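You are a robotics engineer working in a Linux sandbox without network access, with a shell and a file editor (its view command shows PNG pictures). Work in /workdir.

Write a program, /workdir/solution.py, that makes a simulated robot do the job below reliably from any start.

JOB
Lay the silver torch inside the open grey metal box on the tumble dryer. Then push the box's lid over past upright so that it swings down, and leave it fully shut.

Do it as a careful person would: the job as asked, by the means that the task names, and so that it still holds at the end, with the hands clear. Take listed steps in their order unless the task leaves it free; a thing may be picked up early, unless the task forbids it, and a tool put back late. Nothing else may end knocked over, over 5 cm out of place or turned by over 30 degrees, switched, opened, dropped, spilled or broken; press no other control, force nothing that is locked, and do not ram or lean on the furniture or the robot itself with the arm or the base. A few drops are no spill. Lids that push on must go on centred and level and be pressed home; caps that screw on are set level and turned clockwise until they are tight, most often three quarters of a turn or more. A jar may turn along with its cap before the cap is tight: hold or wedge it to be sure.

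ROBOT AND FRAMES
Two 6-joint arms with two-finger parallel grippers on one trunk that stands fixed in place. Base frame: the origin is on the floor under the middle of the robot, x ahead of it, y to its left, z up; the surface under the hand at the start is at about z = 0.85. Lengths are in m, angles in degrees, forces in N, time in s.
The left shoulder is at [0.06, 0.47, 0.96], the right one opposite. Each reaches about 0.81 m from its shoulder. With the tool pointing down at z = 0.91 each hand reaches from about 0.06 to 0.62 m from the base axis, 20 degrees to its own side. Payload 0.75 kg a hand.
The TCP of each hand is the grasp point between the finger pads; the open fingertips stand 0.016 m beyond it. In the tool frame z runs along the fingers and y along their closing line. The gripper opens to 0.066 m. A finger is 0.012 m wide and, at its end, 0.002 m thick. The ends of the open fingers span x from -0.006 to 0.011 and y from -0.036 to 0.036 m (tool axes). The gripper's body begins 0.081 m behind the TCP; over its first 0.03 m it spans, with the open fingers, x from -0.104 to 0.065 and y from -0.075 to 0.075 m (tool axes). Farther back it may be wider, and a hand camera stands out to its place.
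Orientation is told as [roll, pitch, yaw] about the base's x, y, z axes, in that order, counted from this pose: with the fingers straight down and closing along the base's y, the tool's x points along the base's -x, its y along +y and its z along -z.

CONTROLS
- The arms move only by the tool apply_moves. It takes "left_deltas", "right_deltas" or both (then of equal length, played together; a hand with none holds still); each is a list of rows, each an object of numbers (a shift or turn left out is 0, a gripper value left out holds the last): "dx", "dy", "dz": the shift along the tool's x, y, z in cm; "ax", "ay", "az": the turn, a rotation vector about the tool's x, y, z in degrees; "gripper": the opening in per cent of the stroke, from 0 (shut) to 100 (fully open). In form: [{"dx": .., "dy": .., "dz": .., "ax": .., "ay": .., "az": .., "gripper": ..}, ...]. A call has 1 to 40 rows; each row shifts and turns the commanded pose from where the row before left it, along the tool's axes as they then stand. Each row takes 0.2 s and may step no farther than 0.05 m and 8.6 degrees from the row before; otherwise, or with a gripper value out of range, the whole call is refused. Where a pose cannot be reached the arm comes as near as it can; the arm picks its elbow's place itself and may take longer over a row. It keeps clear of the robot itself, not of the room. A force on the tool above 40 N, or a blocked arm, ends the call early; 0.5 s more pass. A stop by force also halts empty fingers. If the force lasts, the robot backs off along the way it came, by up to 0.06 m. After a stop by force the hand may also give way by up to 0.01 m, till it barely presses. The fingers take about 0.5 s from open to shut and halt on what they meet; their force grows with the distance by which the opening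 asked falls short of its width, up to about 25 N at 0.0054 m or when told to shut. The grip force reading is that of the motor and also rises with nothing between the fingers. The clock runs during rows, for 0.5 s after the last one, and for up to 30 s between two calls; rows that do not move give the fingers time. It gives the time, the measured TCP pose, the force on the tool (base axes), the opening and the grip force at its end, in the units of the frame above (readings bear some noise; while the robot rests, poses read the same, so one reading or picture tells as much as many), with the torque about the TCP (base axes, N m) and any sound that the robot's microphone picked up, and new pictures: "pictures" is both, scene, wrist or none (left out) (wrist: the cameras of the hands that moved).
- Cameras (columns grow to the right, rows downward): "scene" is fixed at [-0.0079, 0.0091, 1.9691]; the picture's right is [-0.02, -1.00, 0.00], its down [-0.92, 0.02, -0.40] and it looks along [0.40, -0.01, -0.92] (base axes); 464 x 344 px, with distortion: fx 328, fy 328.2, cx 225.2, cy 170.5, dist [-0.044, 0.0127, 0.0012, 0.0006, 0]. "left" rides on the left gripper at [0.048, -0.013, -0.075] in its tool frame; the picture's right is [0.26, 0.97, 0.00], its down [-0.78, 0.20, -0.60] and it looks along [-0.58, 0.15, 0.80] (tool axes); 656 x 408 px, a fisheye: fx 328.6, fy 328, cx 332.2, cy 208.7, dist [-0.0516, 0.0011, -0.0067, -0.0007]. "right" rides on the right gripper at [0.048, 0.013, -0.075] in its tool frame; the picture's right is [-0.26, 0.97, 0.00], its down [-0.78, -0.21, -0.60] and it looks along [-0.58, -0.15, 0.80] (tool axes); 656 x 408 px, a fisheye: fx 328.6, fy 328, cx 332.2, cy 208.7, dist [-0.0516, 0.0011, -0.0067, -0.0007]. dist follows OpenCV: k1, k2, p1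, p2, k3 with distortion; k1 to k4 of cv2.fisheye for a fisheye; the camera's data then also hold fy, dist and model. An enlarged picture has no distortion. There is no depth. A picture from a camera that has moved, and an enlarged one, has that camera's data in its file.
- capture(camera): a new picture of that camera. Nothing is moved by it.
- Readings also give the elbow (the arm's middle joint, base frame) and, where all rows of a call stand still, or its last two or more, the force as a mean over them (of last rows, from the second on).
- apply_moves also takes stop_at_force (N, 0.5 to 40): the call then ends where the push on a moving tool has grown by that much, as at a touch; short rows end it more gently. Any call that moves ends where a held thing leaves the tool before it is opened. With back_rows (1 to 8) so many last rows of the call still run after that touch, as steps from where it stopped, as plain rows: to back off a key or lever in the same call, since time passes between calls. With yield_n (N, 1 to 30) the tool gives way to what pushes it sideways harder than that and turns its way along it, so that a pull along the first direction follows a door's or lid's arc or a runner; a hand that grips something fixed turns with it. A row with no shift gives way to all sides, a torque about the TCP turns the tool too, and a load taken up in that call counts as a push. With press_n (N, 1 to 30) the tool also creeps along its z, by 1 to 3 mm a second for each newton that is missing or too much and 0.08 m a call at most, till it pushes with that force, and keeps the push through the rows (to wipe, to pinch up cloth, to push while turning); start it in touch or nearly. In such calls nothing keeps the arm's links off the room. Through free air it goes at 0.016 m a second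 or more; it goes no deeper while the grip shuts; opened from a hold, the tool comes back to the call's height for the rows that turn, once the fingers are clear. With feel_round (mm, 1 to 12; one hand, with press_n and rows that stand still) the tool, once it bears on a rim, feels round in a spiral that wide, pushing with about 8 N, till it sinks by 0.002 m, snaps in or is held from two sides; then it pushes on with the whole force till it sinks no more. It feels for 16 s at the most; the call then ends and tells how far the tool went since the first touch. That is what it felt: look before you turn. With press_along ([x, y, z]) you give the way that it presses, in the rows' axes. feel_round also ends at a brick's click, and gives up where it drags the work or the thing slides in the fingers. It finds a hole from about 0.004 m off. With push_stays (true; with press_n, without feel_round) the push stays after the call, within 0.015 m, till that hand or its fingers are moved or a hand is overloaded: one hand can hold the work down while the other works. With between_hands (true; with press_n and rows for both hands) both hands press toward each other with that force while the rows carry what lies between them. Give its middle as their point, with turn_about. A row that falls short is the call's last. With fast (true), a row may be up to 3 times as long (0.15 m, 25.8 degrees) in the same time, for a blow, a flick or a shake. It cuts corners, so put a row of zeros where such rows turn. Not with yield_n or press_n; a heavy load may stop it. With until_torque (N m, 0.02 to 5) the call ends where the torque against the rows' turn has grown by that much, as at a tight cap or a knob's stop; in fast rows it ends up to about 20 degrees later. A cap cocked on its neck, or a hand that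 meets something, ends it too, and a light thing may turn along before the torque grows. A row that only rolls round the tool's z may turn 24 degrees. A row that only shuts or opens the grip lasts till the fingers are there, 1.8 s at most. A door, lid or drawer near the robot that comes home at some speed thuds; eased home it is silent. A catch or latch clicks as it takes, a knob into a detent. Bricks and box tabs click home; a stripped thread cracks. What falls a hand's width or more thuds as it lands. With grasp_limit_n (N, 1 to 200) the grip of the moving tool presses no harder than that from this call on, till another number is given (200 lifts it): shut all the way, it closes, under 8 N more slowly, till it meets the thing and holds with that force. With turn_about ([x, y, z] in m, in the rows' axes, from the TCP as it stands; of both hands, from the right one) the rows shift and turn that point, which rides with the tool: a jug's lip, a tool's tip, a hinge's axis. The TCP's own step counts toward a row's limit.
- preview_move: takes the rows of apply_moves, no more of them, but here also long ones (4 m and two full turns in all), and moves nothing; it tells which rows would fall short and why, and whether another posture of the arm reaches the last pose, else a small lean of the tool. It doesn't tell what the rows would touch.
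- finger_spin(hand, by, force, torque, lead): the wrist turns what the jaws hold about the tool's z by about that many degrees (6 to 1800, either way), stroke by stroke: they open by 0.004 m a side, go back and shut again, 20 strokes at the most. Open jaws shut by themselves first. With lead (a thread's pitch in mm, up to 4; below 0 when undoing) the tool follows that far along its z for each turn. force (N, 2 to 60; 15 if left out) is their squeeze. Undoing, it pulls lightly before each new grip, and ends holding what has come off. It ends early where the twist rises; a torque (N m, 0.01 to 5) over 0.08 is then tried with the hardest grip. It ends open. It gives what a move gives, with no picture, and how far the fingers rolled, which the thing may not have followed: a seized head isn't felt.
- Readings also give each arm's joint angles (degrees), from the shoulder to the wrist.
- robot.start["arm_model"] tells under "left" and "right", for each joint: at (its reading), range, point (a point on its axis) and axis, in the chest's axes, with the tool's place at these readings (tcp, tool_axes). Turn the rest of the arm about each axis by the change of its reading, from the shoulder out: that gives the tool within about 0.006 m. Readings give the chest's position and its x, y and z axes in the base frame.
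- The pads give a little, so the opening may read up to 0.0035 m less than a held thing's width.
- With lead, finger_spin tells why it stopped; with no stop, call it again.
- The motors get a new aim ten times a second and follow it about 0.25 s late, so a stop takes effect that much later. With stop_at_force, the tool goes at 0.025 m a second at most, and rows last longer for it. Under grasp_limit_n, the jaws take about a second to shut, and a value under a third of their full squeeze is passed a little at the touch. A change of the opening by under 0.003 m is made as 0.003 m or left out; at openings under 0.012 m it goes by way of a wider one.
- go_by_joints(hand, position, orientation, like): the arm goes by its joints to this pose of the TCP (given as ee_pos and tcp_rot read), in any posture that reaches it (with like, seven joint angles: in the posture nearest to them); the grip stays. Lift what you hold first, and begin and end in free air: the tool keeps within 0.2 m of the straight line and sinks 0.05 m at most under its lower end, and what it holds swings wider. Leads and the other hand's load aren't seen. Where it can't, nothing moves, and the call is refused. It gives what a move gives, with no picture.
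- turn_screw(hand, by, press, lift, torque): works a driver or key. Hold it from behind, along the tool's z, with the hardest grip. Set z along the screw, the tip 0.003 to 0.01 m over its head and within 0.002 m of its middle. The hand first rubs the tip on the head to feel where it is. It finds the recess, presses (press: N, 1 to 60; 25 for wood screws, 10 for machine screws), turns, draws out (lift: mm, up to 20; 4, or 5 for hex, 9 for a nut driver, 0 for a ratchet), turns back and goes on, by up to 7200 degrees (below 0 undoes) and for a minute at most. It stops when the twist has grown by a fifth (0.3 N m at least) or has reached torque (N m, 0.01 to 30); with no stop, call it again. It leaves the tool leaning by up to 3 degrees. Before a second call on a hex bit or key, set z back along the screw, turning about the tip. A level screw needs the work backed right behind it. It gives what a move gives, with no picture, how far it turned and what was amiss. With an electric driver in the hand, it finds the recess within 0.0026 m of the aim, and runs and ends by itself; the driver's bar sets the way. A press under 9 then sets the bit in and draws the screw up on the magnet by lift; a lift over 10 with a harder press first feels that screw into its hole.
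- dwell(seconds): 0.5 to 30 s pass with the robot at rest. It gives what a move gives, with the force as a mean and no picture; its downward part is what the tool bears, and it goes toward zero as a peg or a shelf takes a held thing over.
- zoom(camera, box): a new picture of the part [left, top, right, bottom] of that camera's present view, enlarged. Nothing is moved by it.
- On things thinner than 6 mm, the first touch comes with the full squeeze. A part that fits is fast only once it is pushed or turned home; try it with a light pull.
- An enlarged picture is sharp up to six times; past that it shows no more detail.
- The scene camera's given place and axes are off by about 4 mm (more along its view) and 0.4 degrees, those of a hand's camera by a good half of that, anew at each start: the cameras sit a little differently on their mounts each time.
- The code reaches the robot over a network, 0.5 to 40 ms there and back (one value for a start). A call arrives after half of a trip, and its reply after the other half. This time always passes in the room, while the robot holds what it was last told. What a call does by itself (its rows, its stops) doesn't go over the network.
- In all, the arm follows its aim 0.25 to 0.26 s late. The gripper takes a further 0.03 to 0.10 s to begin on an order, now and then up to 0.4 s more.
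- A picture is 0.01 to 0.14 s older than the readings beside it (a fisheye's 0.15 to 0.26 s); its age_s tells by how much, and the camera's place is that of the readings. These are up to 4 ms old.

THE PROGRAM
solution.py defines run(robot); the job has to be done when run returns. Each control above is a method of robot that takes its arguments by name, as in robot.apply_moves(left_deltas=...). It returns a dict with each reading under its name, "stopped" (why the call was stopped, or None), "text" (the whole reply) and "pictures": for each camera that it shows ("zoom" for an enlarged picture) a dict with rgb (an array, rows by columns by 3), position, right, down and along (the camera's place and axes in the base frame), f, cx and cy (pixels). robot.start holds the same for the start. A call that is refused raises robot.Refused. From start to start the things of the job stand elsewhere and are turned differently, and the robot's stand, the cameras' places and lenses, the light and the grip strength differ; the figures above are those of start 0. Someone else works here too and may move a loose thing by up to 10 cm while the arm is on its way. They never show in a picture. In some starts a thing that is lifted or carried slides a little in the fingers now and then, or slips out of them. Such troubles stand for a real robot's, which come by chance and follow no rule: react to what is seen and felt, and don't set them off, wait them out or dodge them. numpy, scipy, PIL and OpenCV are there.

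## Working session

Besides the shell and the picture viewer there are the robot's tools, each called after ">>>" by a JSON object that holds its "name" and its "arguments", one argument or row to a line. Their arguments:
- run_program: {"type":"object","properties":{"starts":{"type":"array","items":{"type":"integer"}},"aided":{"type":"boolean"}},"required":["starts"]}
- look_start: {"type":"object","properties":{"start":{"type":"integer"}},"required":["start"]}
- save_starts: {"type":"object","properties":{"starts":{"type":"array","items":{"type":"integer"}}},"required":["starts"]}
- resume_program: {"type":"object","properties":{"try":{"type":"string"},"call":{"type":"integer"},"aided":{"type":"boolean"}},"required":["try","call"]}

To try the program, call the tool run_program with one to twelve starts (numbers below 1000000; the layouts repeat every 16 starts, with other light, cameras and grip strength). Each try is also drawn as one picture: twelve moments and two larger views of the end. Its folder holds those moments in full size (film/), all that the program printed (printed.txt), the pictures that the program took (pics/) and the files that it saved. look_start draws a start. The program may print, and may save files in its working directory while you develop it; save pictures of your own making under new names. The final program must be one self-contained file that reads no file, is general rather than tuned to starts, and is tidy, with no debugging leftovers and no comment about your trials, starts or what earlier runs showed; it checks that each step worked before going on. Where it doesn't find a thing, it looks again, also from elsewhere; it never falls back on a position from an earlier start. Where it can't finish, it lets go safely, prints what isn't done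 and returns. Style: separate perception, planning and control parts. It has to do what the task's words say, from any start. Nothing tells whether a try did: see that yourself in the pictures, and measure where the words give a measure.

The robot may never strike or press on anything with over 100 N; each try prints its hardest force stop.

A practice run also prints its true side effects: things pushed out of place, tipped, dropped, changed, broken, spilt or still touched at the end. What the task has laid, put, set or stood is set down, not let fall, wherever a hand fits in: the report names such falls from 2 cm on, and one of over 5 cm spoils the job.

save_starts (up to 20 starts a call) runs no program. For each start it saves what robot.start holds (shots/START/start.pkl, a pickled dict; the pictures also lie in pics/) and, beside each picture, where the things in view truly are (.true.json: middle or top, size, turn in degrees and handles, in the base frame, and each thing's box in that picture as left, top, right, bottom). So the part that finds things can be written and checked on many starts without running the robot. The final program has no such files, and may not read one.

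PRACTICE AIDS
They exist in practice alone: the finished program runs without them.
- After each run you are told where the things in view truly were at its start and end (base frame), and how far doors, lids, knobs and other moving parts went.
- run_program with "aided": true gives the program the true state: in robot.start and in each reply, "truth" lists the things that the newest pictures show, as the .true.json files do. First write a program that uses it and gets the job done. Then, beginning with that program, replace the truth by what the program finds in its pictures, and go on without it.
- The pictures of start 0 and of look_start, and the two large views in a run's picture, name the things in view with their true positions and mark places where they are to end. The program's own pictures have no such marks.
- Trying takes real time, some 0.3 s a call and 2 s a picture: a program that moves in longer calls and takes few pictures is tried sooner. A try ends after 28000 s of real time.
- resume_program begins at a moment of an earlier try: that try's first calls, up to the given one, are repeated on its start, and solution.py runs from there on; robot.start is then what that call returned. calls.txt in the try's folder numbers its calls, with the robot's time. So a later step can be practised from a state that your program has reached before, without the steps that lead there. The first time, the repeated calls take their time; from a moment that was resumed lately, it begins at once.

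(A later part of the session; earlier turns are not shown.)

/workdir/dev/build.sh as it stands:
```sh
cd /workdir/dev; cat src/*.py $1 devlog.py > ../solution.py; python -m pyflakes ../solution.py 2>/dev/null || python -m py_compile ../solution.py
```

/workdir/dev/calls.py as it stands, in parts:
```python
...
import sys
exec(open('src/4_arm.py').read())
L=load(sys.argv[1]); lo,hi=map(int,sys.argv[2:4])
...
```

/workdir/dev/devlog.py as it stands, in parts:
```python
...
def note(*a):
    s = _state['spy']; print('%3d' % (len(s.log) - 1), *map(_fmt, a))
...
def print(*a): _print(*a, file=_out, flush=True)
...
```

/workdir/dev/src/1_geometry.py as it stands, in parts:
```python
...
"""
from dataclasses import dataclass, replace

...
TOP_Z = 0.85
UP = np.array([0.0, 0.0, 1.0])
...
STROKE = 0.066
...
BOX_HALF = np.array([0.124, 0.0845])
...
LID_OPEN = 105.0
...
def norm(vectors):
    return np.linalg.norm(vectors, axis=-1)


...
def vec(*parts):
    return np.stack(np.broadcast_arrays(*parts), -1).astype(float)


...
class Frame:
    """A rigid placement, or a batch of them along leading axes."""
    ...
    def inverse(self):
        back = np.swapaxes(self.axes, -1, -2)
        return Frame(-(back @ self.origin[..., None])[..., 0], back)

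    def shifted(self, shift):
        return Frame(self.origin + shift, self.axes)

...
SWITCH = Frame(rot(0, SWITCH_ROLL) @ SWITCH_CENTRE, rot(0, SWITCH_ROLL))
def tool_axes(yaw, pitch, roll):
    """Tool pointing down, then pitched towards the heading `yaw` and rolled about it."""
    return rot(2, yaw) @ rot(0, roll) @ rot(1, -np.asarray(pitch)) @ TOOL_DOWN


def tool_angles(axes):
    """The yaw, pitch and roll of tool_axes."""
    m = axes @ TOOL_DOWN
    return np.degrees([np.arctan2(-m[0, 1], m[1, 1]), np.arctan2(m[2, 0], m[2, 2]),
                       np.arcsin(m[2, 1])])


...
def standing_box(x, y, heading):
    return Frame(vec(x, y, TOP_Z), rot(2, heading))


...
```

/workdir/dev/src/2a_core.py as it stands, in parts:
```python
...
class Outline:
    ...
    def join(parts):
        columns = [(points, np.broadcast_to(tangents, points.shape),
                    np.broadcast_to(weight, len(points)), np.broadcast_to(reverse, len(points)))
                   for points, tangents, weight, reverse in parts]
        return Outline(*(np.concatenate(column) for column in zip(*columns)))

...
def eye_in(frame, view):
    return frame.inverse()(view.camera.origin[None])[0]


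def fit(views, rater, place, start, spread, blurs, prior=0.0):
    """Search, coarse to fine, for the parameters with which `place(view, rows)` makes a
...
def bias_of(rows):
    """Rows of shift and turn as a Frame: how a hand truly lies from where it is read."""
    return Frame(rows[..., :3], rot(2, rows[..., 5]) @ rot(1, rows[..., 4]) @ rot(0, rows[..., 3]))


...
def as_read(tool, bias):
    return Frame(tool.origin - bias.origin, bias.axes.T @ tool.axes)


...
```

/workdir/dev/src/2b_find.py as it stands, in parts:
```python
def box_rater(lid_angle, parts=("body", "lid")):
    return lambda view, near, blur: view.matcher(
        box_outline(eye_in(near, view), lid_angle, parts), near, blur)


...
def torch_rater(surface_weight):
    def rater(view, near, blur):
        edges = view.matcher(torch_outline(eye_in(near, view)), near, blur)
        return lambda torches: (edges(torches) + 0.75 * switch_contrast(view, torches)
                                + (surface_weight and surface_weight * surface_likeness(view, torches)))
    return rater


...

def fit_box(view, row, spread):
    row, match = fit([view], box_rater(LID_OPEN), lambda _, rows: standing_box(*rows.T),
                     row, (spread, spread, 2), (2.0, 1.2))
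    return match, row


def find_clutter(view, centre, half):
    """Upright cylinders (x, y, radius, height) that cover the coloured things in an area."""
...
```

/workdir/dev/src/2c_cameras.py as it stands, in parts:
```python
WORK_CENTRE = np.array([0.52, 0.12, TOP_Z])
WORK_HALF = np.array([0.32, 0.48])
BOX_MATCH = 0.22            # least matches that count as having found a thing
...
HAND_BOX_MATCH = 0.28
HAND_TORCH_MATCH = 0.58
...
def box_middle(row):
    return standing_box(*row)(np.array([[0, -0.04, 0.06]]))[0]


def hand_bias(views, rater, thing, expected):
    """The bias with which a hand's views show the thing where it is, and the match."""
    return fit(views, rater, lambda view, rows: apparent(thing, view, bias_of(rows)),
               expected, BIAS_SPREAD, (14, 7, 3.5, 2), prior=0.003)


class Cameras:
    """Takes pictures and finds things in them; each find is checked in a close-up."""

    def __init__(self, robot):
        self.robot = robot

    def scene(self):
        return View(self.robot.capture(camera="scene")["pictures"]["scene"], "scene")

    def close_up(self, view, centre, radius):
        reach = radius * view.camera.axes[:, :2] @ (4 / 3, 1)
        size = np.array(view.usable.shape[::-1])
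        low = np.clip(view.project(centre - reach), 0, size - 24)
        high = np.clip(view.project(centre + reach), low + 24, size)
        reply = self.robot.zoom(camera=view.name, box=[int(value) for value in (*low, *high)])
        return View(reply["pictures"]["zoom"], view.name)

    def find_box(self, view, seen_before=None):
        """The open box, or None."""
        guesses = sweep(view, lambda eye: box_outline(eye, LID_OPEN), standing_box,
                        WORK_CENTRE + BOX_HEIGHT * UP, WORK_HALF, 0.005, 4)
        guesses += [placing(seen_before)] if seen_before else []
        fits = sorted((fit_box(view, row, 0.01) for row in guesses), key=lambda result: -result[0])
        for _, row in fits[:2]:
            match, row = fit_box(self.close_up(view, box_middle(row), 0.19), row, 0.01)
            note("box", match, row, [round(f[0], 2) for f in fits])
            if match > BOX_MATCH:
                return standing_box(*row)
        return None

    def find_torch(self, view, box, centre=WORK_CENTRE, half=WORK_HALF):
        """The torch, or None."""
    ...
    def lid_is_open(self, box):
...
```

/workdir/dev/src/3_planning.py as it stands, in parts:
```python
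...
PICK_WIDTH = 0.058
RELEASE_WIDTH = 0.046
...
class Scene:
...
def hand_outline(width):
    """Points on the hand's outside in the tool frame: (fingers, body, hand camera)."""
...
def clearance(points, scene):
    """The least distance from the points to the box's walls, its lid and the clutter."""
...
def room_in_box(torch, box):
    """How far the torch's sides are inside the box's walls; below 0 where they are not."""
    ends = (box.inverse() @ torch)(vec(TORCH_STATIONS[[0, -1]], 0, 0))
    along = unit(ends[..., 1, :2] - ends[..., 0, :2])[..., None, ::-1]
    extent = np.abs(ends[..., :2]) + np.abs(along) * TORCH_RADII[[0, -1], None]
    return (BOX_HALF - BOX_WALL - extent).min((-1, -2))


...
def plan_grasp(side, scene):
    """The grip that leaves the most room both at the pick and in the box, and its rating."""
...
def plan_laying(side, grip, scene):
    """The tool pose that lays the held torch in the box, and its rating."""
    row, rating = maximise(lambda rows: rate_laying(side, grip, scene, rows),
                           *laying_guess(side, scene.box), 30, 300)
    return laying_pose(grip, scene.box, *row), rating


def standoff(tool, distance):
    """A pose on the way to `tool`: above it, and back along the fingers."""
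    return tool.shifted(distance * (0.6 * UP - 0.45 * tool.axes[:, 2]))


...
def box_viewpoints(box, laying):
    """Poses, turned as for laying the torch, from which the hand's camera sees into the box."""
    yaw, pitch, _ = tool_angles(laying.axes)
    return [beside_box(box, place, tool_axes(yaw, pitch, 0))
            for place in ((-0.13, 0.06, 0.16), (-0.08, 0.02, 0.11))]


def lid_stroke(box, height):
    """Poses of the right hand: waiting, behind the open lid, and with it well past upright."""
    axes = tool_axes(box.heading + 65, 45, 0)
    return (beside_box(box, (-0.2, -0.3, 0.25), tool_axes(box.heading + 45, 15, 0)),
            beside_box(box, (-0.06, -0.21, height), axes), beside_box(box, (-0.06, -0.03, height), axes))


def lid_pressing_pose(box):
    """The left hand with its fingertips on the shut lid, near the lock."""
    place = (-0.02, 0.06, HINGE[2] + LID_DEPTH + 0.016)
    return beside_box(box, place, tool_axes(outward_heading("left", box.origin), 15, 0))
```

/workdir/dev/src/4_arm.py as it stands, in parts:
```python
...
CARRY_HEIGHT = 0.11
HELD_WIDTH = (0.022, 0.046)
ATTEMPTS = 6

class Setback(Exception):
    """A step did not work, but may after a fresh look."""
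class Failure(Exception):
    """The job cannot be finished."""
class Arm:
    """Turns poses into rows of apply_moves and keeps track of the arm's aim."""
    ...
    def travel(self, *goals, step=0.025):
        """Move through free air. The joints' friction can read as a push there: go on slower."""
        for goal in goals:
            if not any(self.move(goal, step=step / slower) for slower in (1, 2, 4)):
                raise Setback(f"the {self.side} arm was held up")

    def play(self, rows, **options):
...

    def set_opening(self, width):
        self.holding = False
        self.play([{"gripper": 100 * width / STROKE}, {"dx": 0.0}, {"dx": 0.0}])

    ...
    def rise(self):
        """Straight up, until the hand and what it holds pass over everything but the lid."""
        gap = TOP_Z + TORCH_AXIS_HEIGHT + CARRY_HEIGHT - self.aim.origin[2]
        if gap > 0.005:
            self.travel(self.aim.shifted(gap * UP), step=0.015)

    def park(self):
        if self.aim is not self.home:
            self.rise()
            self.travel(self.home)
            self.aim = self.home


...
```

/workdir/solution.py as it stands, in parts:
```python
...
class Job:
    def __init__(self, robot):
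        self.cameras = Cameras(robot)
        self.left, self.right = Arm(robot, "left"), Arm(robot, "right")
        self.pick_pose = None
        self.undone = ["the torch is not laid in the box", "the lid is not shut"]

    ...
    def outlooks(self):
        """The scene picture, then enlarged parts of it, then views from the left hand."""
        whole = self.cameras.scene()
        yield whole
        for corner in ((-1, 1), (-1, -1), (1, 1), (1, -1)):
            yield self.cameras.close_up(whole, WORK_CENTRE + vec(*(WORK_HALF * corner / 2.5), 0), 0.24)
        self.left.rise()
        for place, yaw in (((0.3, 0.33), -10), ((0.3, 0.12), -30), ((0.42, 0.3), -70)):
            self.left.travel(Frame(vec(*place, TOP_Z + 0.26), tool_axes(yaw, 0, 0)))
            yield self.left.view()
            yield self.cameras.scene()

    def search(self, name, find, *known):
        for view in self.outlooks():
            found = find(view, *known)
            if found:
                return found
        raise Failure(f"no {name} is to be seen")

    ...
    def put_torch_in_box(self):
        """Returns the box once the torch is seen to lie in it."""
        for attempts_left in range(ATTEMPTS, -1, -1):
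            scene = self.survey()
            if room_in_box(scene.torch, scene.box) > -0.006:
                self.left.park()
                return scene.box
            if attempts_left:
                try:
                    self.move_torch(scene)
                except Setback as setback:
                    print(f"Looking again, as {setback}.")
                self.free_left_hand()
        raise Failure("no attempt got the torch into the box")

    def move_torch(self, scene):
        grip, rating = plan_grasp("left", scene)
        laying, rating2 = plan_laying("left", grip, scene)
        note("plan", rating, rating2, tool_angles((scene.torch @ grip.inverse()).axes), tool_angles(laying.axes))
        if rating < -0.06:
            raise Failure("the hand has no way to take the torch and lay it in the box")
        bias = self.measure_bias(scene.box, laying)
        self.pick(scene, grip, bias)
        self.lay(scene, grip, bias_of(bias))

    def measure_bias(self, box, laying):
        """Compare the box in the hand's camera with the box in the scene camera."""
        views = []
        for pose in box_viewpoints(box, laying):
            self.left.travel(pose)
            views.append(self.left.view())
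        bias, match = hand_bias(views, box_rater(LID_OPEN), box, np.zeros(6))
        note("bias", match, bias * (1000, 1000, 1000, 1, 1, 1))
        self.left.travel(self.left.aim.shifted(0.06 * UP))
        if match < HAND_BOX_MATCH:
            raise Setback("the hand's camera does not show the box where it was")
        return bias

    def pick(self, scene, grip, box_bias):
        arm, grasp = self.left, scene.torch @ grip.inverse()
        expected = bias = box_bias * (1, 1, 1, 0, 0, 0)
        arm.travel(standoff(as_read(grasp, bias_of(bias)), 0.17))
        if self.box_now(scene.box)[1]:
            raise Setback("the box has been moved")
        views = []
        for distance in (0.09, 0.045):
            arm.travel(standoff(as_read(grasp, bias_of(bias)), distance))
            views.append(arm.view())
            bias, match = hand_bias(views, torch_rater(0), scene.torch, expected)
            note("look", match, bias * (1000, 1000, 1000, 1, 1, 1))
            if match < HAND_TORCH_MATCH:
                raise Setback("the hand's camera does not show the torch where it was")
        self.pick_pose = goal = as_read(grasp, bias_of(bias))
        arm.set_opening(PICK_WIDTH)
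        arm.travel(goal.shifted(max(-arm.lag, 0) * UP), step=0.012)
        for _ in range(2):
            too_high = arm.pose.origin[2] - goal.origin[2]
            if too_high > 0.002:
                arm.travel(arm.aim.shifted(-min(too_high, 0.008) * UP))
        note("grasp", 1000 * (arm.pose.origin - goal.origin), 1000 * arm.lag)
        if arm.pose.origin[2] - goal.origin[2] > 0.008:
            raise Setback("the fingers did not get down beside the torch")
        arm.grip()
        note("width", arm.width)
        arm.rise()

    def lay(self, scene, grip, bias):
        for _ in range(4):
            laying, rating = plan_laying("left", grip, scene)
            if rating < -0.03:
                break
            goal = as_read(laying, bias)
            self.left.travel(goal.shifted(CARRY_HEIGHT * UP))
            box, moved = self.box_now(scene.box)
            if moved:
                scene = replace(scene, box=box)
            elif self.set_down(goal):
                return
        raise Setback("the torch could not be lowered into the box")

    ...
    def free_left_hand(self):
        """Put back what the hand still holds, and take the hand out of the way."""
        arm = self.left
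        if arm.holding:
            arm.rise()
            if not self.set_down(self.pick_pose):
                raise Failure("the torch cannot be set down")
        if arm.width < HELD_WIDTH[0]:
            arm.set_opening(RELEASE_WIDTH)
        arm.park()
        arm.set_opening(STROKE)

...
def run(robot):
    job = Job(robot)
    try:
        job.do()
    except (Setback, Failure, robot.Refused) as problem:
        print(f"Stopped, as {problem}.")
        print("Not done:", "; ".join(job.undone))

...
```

View /tmp/a.png

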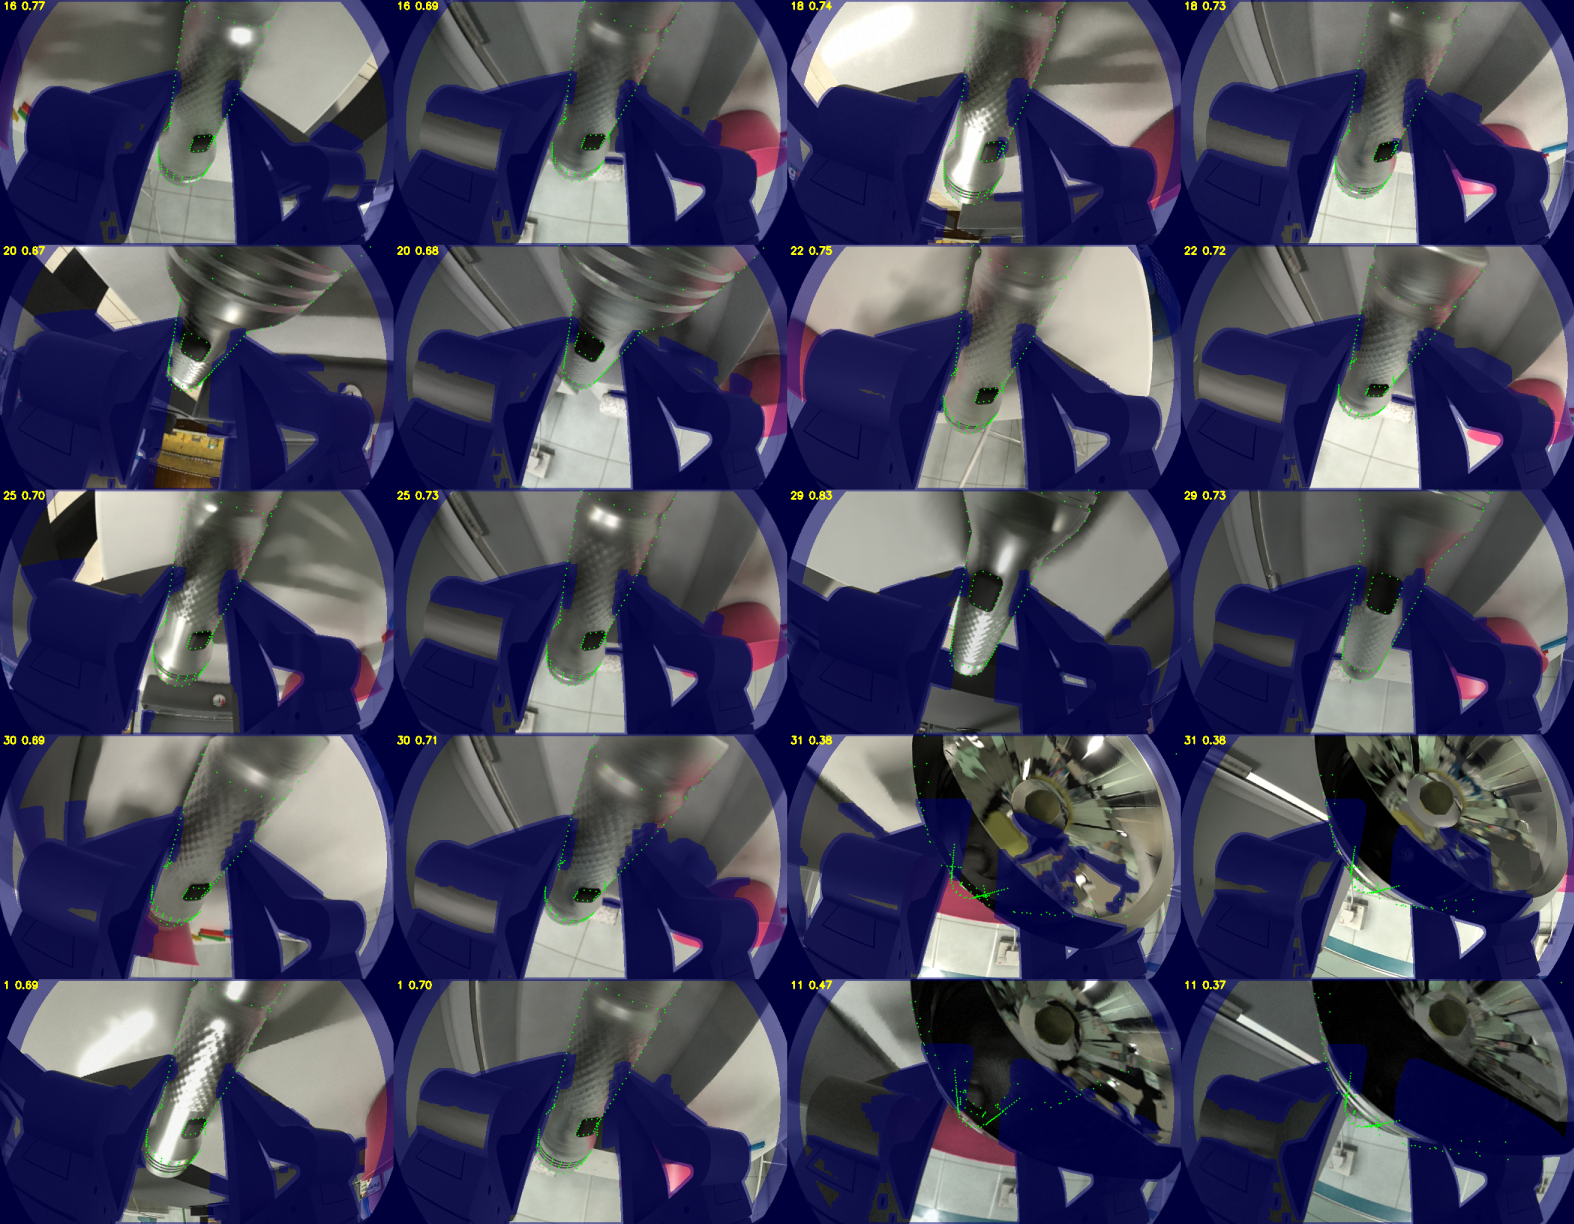

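```bash
cd /workdir/dev && python - <<'EOF'
s=open('src/2c_cameras.py').read()
s=s.replace('''        fits = sorted((fit_box(view, row, 0.01) for row in guesses), key=lambda result: -result[0])
        for _, row in fits[:2]:
            match, row = fit_box(self.close_up(view, box_middle(row), 0.19), row, 0.01)
            note("box", match, row, [round(f[0], 2) for f in fits])
            if match > BOX_MATCH:
                return standing_box(*row)
        return None
''','''        _, row = max((fit_box(view, guess) for guess in guesses), key=lambda result: result[0])
        match, row = fit_box(self.close_up(view, box_middle(row), 0.19), row)
        box = standing_box(*row)
        note("box", match, row)
        confirmed = seen_before and same_place(box, seen_before)
        return box if match > (0.75 if confirmed else 1) * BOX_MATCH else None
''')
s=s.replace('''class Cameras:''','''def same_place(box, other):
    corners = vec(*np.array([BOX_HALF, -BOX_HALF]).T, 0)
    return norm(box(corners) - other(corners)).max() < 0.009


def grip_in_view(view, grip):
    """The held torch in the tool frame as the hand's camera shows it; None if it does not.
    A camera that looks into the torch's head cannot tell, and `grip` is taken on trust."""
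    sight = eye_in(view.tool @ grip, view) - SWITCH.origin
    if sight[2] < 0.25 * sight[0]:
        return grip
    row, match = fit([view], torch_rater(0), lambda _, rows: view.tool @ grip @ bias_of(rows),
                     np.zeros(6), (0.012, 0.002, 0.005, 8, 7, 2), (20, 10, 5, 3), prior=0.003)
    note("in hand", match, row * (1000, 1000, 1000, 1, 1, 1))
    return grip @ bias_of(row) if match > HAND_TORCH_MATCH else None


class Cameras:''')
open('src/2c_cameras.py','w').write(s)
s=open('src/2b_find.py').read()
s=s.replace('def fit_box(view, row, spread):','def fit_box(view, row):').replace('(spread, spread, 2)','(0.01, 0.01, 2)')
open('src/2b_find.py','w').write(s)
s=open('src/3_planning.py').read()
s=s.replace('''def standoff(''','''def plan_opening(scene, grasp):
    """The opening for the pick: narrower where a finger comes close to something."""
    spare = clearance(grasp(hand_outline(PICK_WIDTH)[0]), scene)
    return float(np.clip(PICK_WIDTH + 2 * (spare - 0.008), 0.048, PICK_WIDTH))


def standoff(''')
open('src/3_planning.py','w').write(s)
s=open('src/4_arm.py').read()
s=s.replace('for slower in (1, 2, 4)):','for slower in (1, 2, 3, 4, 4)):')
s=s.replace('''        if self.aim is not self.home:
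            self.rise()
            self.travel(self.home)
            self.aim = self.home
''','''        if norm(self.aim.origin - self.home.origin) > 0.01:
            self.rise()
            self.travel(self.home)
''')
s=s.replace('''    def set_opening(''','''    def press_down(self, force):
        """Push straight down with this force, and come back up."""
        above = self.aim
        along = (-UP @ self.aim.axes).tolist()
        self.play([{"dx": 0.0}] * 15, press_n=force, press_along=along)
        note("pressed", self.pose.origin - above.origin, np.array(self.reply[f"{self.side}_force"]), self.reply["text"])
        self.aim = self.pose
        self.travel(above, step=0.01)

    def set_opening(''')
open('src/4_arm.py','w').write(s)
EOF
cat > src/5_job.py <<'EOF'
class Job:
    def __init__(self, robot):
        self.cameras = Cameras(robot)
        self.left, self.right = Arm(robot, "left"), Arm(robot, "right")
        self.pick_pose = None
        self.undone = ["the torch is not laid in the box", "the lid is not shut"]

    def do(self):
        box = self.put_torch_in_box()
        self.undone.pop(0)
        self.shut_lid(box)
        self.undone.pop(0)

    # Looking

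    def outlooks(self):
        """The scene picture, then enlarged parts of it, then views from the left hand."""
        whole = self.cameras.scene()
        yield whole
        for corner in ((-1, 1), (-1, -1), (1, 1), (1, -1)):
            yield self.cameras.close_up(whole, WORK_CENTRE + vec(*(WORK_HALF * corner / 2.5), 0), 0.24)
        self.left.rise()
        for place, yaw in (((0.3, 0.33), -10), ((0.3, 0.12), -30), ((0.42, 0.3), -70)):
            self.left.travel(Frame(vec(*place, TOP_Z + 0.26), tool_axes(yaw, 0, 0)))
            yield self.cameras.scene()
            yield self.left.view()

    def search(self, name, find, *known):
        for view in self.outlooks():
            found = find(view, *known)
            if found:
                return found
        raise Failure(f"no {name} is to be seen")

    def find_box(self, seen_before=None):
        return self.search("open box", self.cameras.find_box, seen_before)

    def survey(self):
        box = self.find_box()
        torch = self.search("torch", self.cameras.find_torch, box)
        clutter = [thing for thing in find_clutter(self.cameras.scene(), WORK_CENTRE, WORK_HALF)
                   if norm(thing[:2] - torch.origin[:2]) < thing[2] + (0.2 if thing[3] > 0.05 else 0.08)]
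        return Scene(box, torch, clutter)

    # The torch

    def put_torch_in_box(self):
        """Returns the box once the torch is seen to lie in it."""
        for attempts_left in range(ATTEMPTS, -1, -1):
            scene = self.survey()
            if room_in_box(scene.torch, scene.box) > -0.006:
                self.left.park()
                return scene.box
            if attempts_left:
                try:
                    self.move_torch(scene)
                except Setback as setback:
                    print(f"Looking again, as {setback}.")
                self.free_left_hand()
        raise Failure("no attempt got the torch into the box")

    def move_torch(self, scene):
        grip, rating = plan_grasp("left", scene)
        laying, rating2 = plan_laying("left", grip, scene)
        note("plan", rating, rating2, tool_angles((scene.torch @ grip.inverse()).axes), tool_angles(laying.axes))
        if rating < -0.06:
            raise Failure("the hand has no way to take the torch and lay it in the box")
        bias = self.measure_bias(scene.box, laying)
        grip = self.pick(scene, grip, bias)
        self.lay(scene, grip, bias_of(bias))

    def measure_bias(self, box, laying):
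        """Compare the box in the hand's camera with the box in the scene camera."""
        views = []
        for pose in box_viewpoints(box, laying):
            self.left.travel(pose)
            views.append(self.left.view())
        bias, match = hand_bias(views, box_rater(LID_OPEN), box, np.zeros(6))
        note("bias", match, bias * (1000, 1000, 1000, 1, 1, 1))
        self.left.travel(self.left.aim.shifted(0.06 * UP))
        if match < HAND_BOX_MATCH:
            raise Setback("the hand's camera does not show the box where it was")
        return bias

    def approach(self, scene, grasp, box_bias):
        """Close in on the torch by the hand's camera. Returns the grasp as the arm reads it."""
        arm, views = self.left, []
        expected = bias = box_bias * (1, 1, 1, 0, 0, 0)
        arm.travel(standoff(as_read(grasp, bias_of(bias)), 0.17))
        if not same_place(self.find_box(scene.box), scene.box):
            raise Setback("the box has been moved")
        for distance in (0.09, 0.045):
            arm.travel(standoff(as_read(grasp, bias_of(bias)), distance))
            views.append(arm.view())
            bias, match = hand_bias(views, torch_rater(0), scene.torch, expected)
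            note("look", match, bias * (1000, 1000, 1000, 1, 1, 1))
            if match < HAND_TORCH_MATCH:
                raise Setback("the hand's camera does not show the torch where it was")
        return as_read(grasp, bias_of(bias))

    def pick(self, scene, grip, box_bias):
        """Take the torch up. Returns how it sits in the fingers."""
        arm, grasp = self.left, scene.torch @ grip.inverse()
        self.pick_pose = goal = self.approach(scene, grasp, box_bias)
        arm.set_opening(plan_opening(scene, grasp))
        arm.travel(goal.shifted(max(-arm.lag, 0) * UP), step=0.012)
        for _ in range(2):
            too_high = arm.pose.origin[2] - goal.origin[2]
            if too_high > 0.002:
                arm.travel(arm.aim.shifted(-min(too_high, 0.008) * UP))
        note("grasp", 1000 * (arm.pose.origin - goal.origin), 1000 * arm.lag, arm.width)
        if arm.pose.origin[2] - goal.origin[2] > 0.008:
            raise Setback("the fingers did not get down beside the torch")
        arm.grip()
        grip = grip_in_view(arm.view(), grip)
        if not grip:
            arm.set_opening(RELEASE_WIDTH)
            raise Setback("the torch does not sit in the fingers as planned")
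        arm.rise()
        return grip

    def lay(self, scene, grip, bias):
        arm = self.left
        for _ in range(4):
            laying, rating = plan_laying("left", grip, scene)
            if rating < -0.03:
                break
            arm.travel(as_read(laying, bias).shifted(CARRY_HEIGHT * UP))
            box = self.find_box(scene.box)
            if not same_place(box, scene.box):
                scene = replace(scene, box=box)
                continue
            grip = grip_in_view(arm.view(), grip) or grip
            laying, rating = plan_laying("left", grip, scene)
            note("lay", rating, tool_angles(laying.axes))
            if rating >= -0.03 and self.lower(as_read(laying, bias)):
                arm.set_opening(RELEASE_WIDTH)
                return
            arm.rise()
        raise Setback("the torch could not be lowered into the box")

    def lower(self, goal):
        """Lower the torch until something bears it. False if that is too high above the goal."""
        arm = self.left
        for height in (CARRY_HEIGHT, 0.06, 0.04, *np.arange(0.024, -0.04, -0.007)):
            arm.travel(goal.shifted(height * UP), step=0.025 if height == CARRY_HEIGHT else 0.01)
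            if arm.lag > BORNE_LAG:
                break
        note("down", 1000 * height, 1000 * arm.lag, arm.width)
        return arm.pose.origin[2] - goal.origin[2] < 0.02

    def free_left_hand(self):
        """Put back what the hand still holds, and take the hand out of the way."""
        arm = self.left
        if arm.holding:
            with suppress(Setback):
                arm.rise()
                self.lower(self.pick_pose)
        if arm.width < RELEASE_WIDTH - 0.003:
            arm.set_opening(RELEASE_WIDTH)
        arm.park()
        arm.set_opening(STROKE)

    # The lid

    def shut_lid(self, box):
        for height in (0.195, 0.18, 0.165):
            try:
                box = self.push_lid(box, height)
            except Setback as setback:
                print(f"Looking again, as {setback}.")
            self.right.park()
            if self.cameras.lid_is_open(box):
                continue
            if self.right.clicks and not FORCE_PRESS:
                return
            if not self.cameras.find_torch(self.cameras.scene(), box, box.origin, BOX_HALF):
                self.press_lid(box)
                return
        raise Failure("the lid did not swing down")

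    def push_lid(self, box, height):
        """Tip the lid over from behind with shut fingers. Returns the box as last seen."""
        arm = self.right
        arm.set_opening(0)
        arm.travel(lid_stroke(box, height)[0])
        if self.cameras.lid_is_open(box):
            box = self.find_box(box)
        waiting, behind, over = lid_stroke(box, height)
        arm.clicks = 0
        arm.travel(waiting, behind)
        arm.travel(over, step=0.012)
        arm.travel(over.shifted(0.05 * UP), waiting.shifted(0.02 * UP))
        return box

    def press_lid(self, box):
        """Press a lid that came down without a click onto its catch."""
        arm, touch = self.left, lid_pressing_pose(box)
        arm.set_opening(0)
        arm.travel(touch.shifted(0.08 * UP), touch.shifted(0.02 * UP))
        for force in (15, 30):
            arm.clicks = 0
            arm.press_down(force)
            if arm.clicks:
                break
        arm.park()

    def withdraw(self):
        self.free_left_hand()
        self.right.park()


def run(robot):
    job = Job(robot)
    try:
        job.do()
    except (Setback, Failure, robot.Refused) as problem:
        print(f"Stopped, as {problem}.")
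        with suppress(Setback, robot.Refused):
            job.withdraw()
    print("Not done: " + "; ".join(job.undone) if job.undone else "The torch is in the box and the lid is shut.")
FORCE_PRESS = False
EOF
sed -i 's/^from dataclasses/from contextlib import suppress\nfrom dataclasses/' src/1_geometry.py
sed -i 's/^ATTEMPTS = 6/BORNE_LAG = 0.012       # a hand this far above its aim rests on something\nATTEMPTS = 6/' src/4_arm.py
bash build.sh
```

```text
(no output)
```

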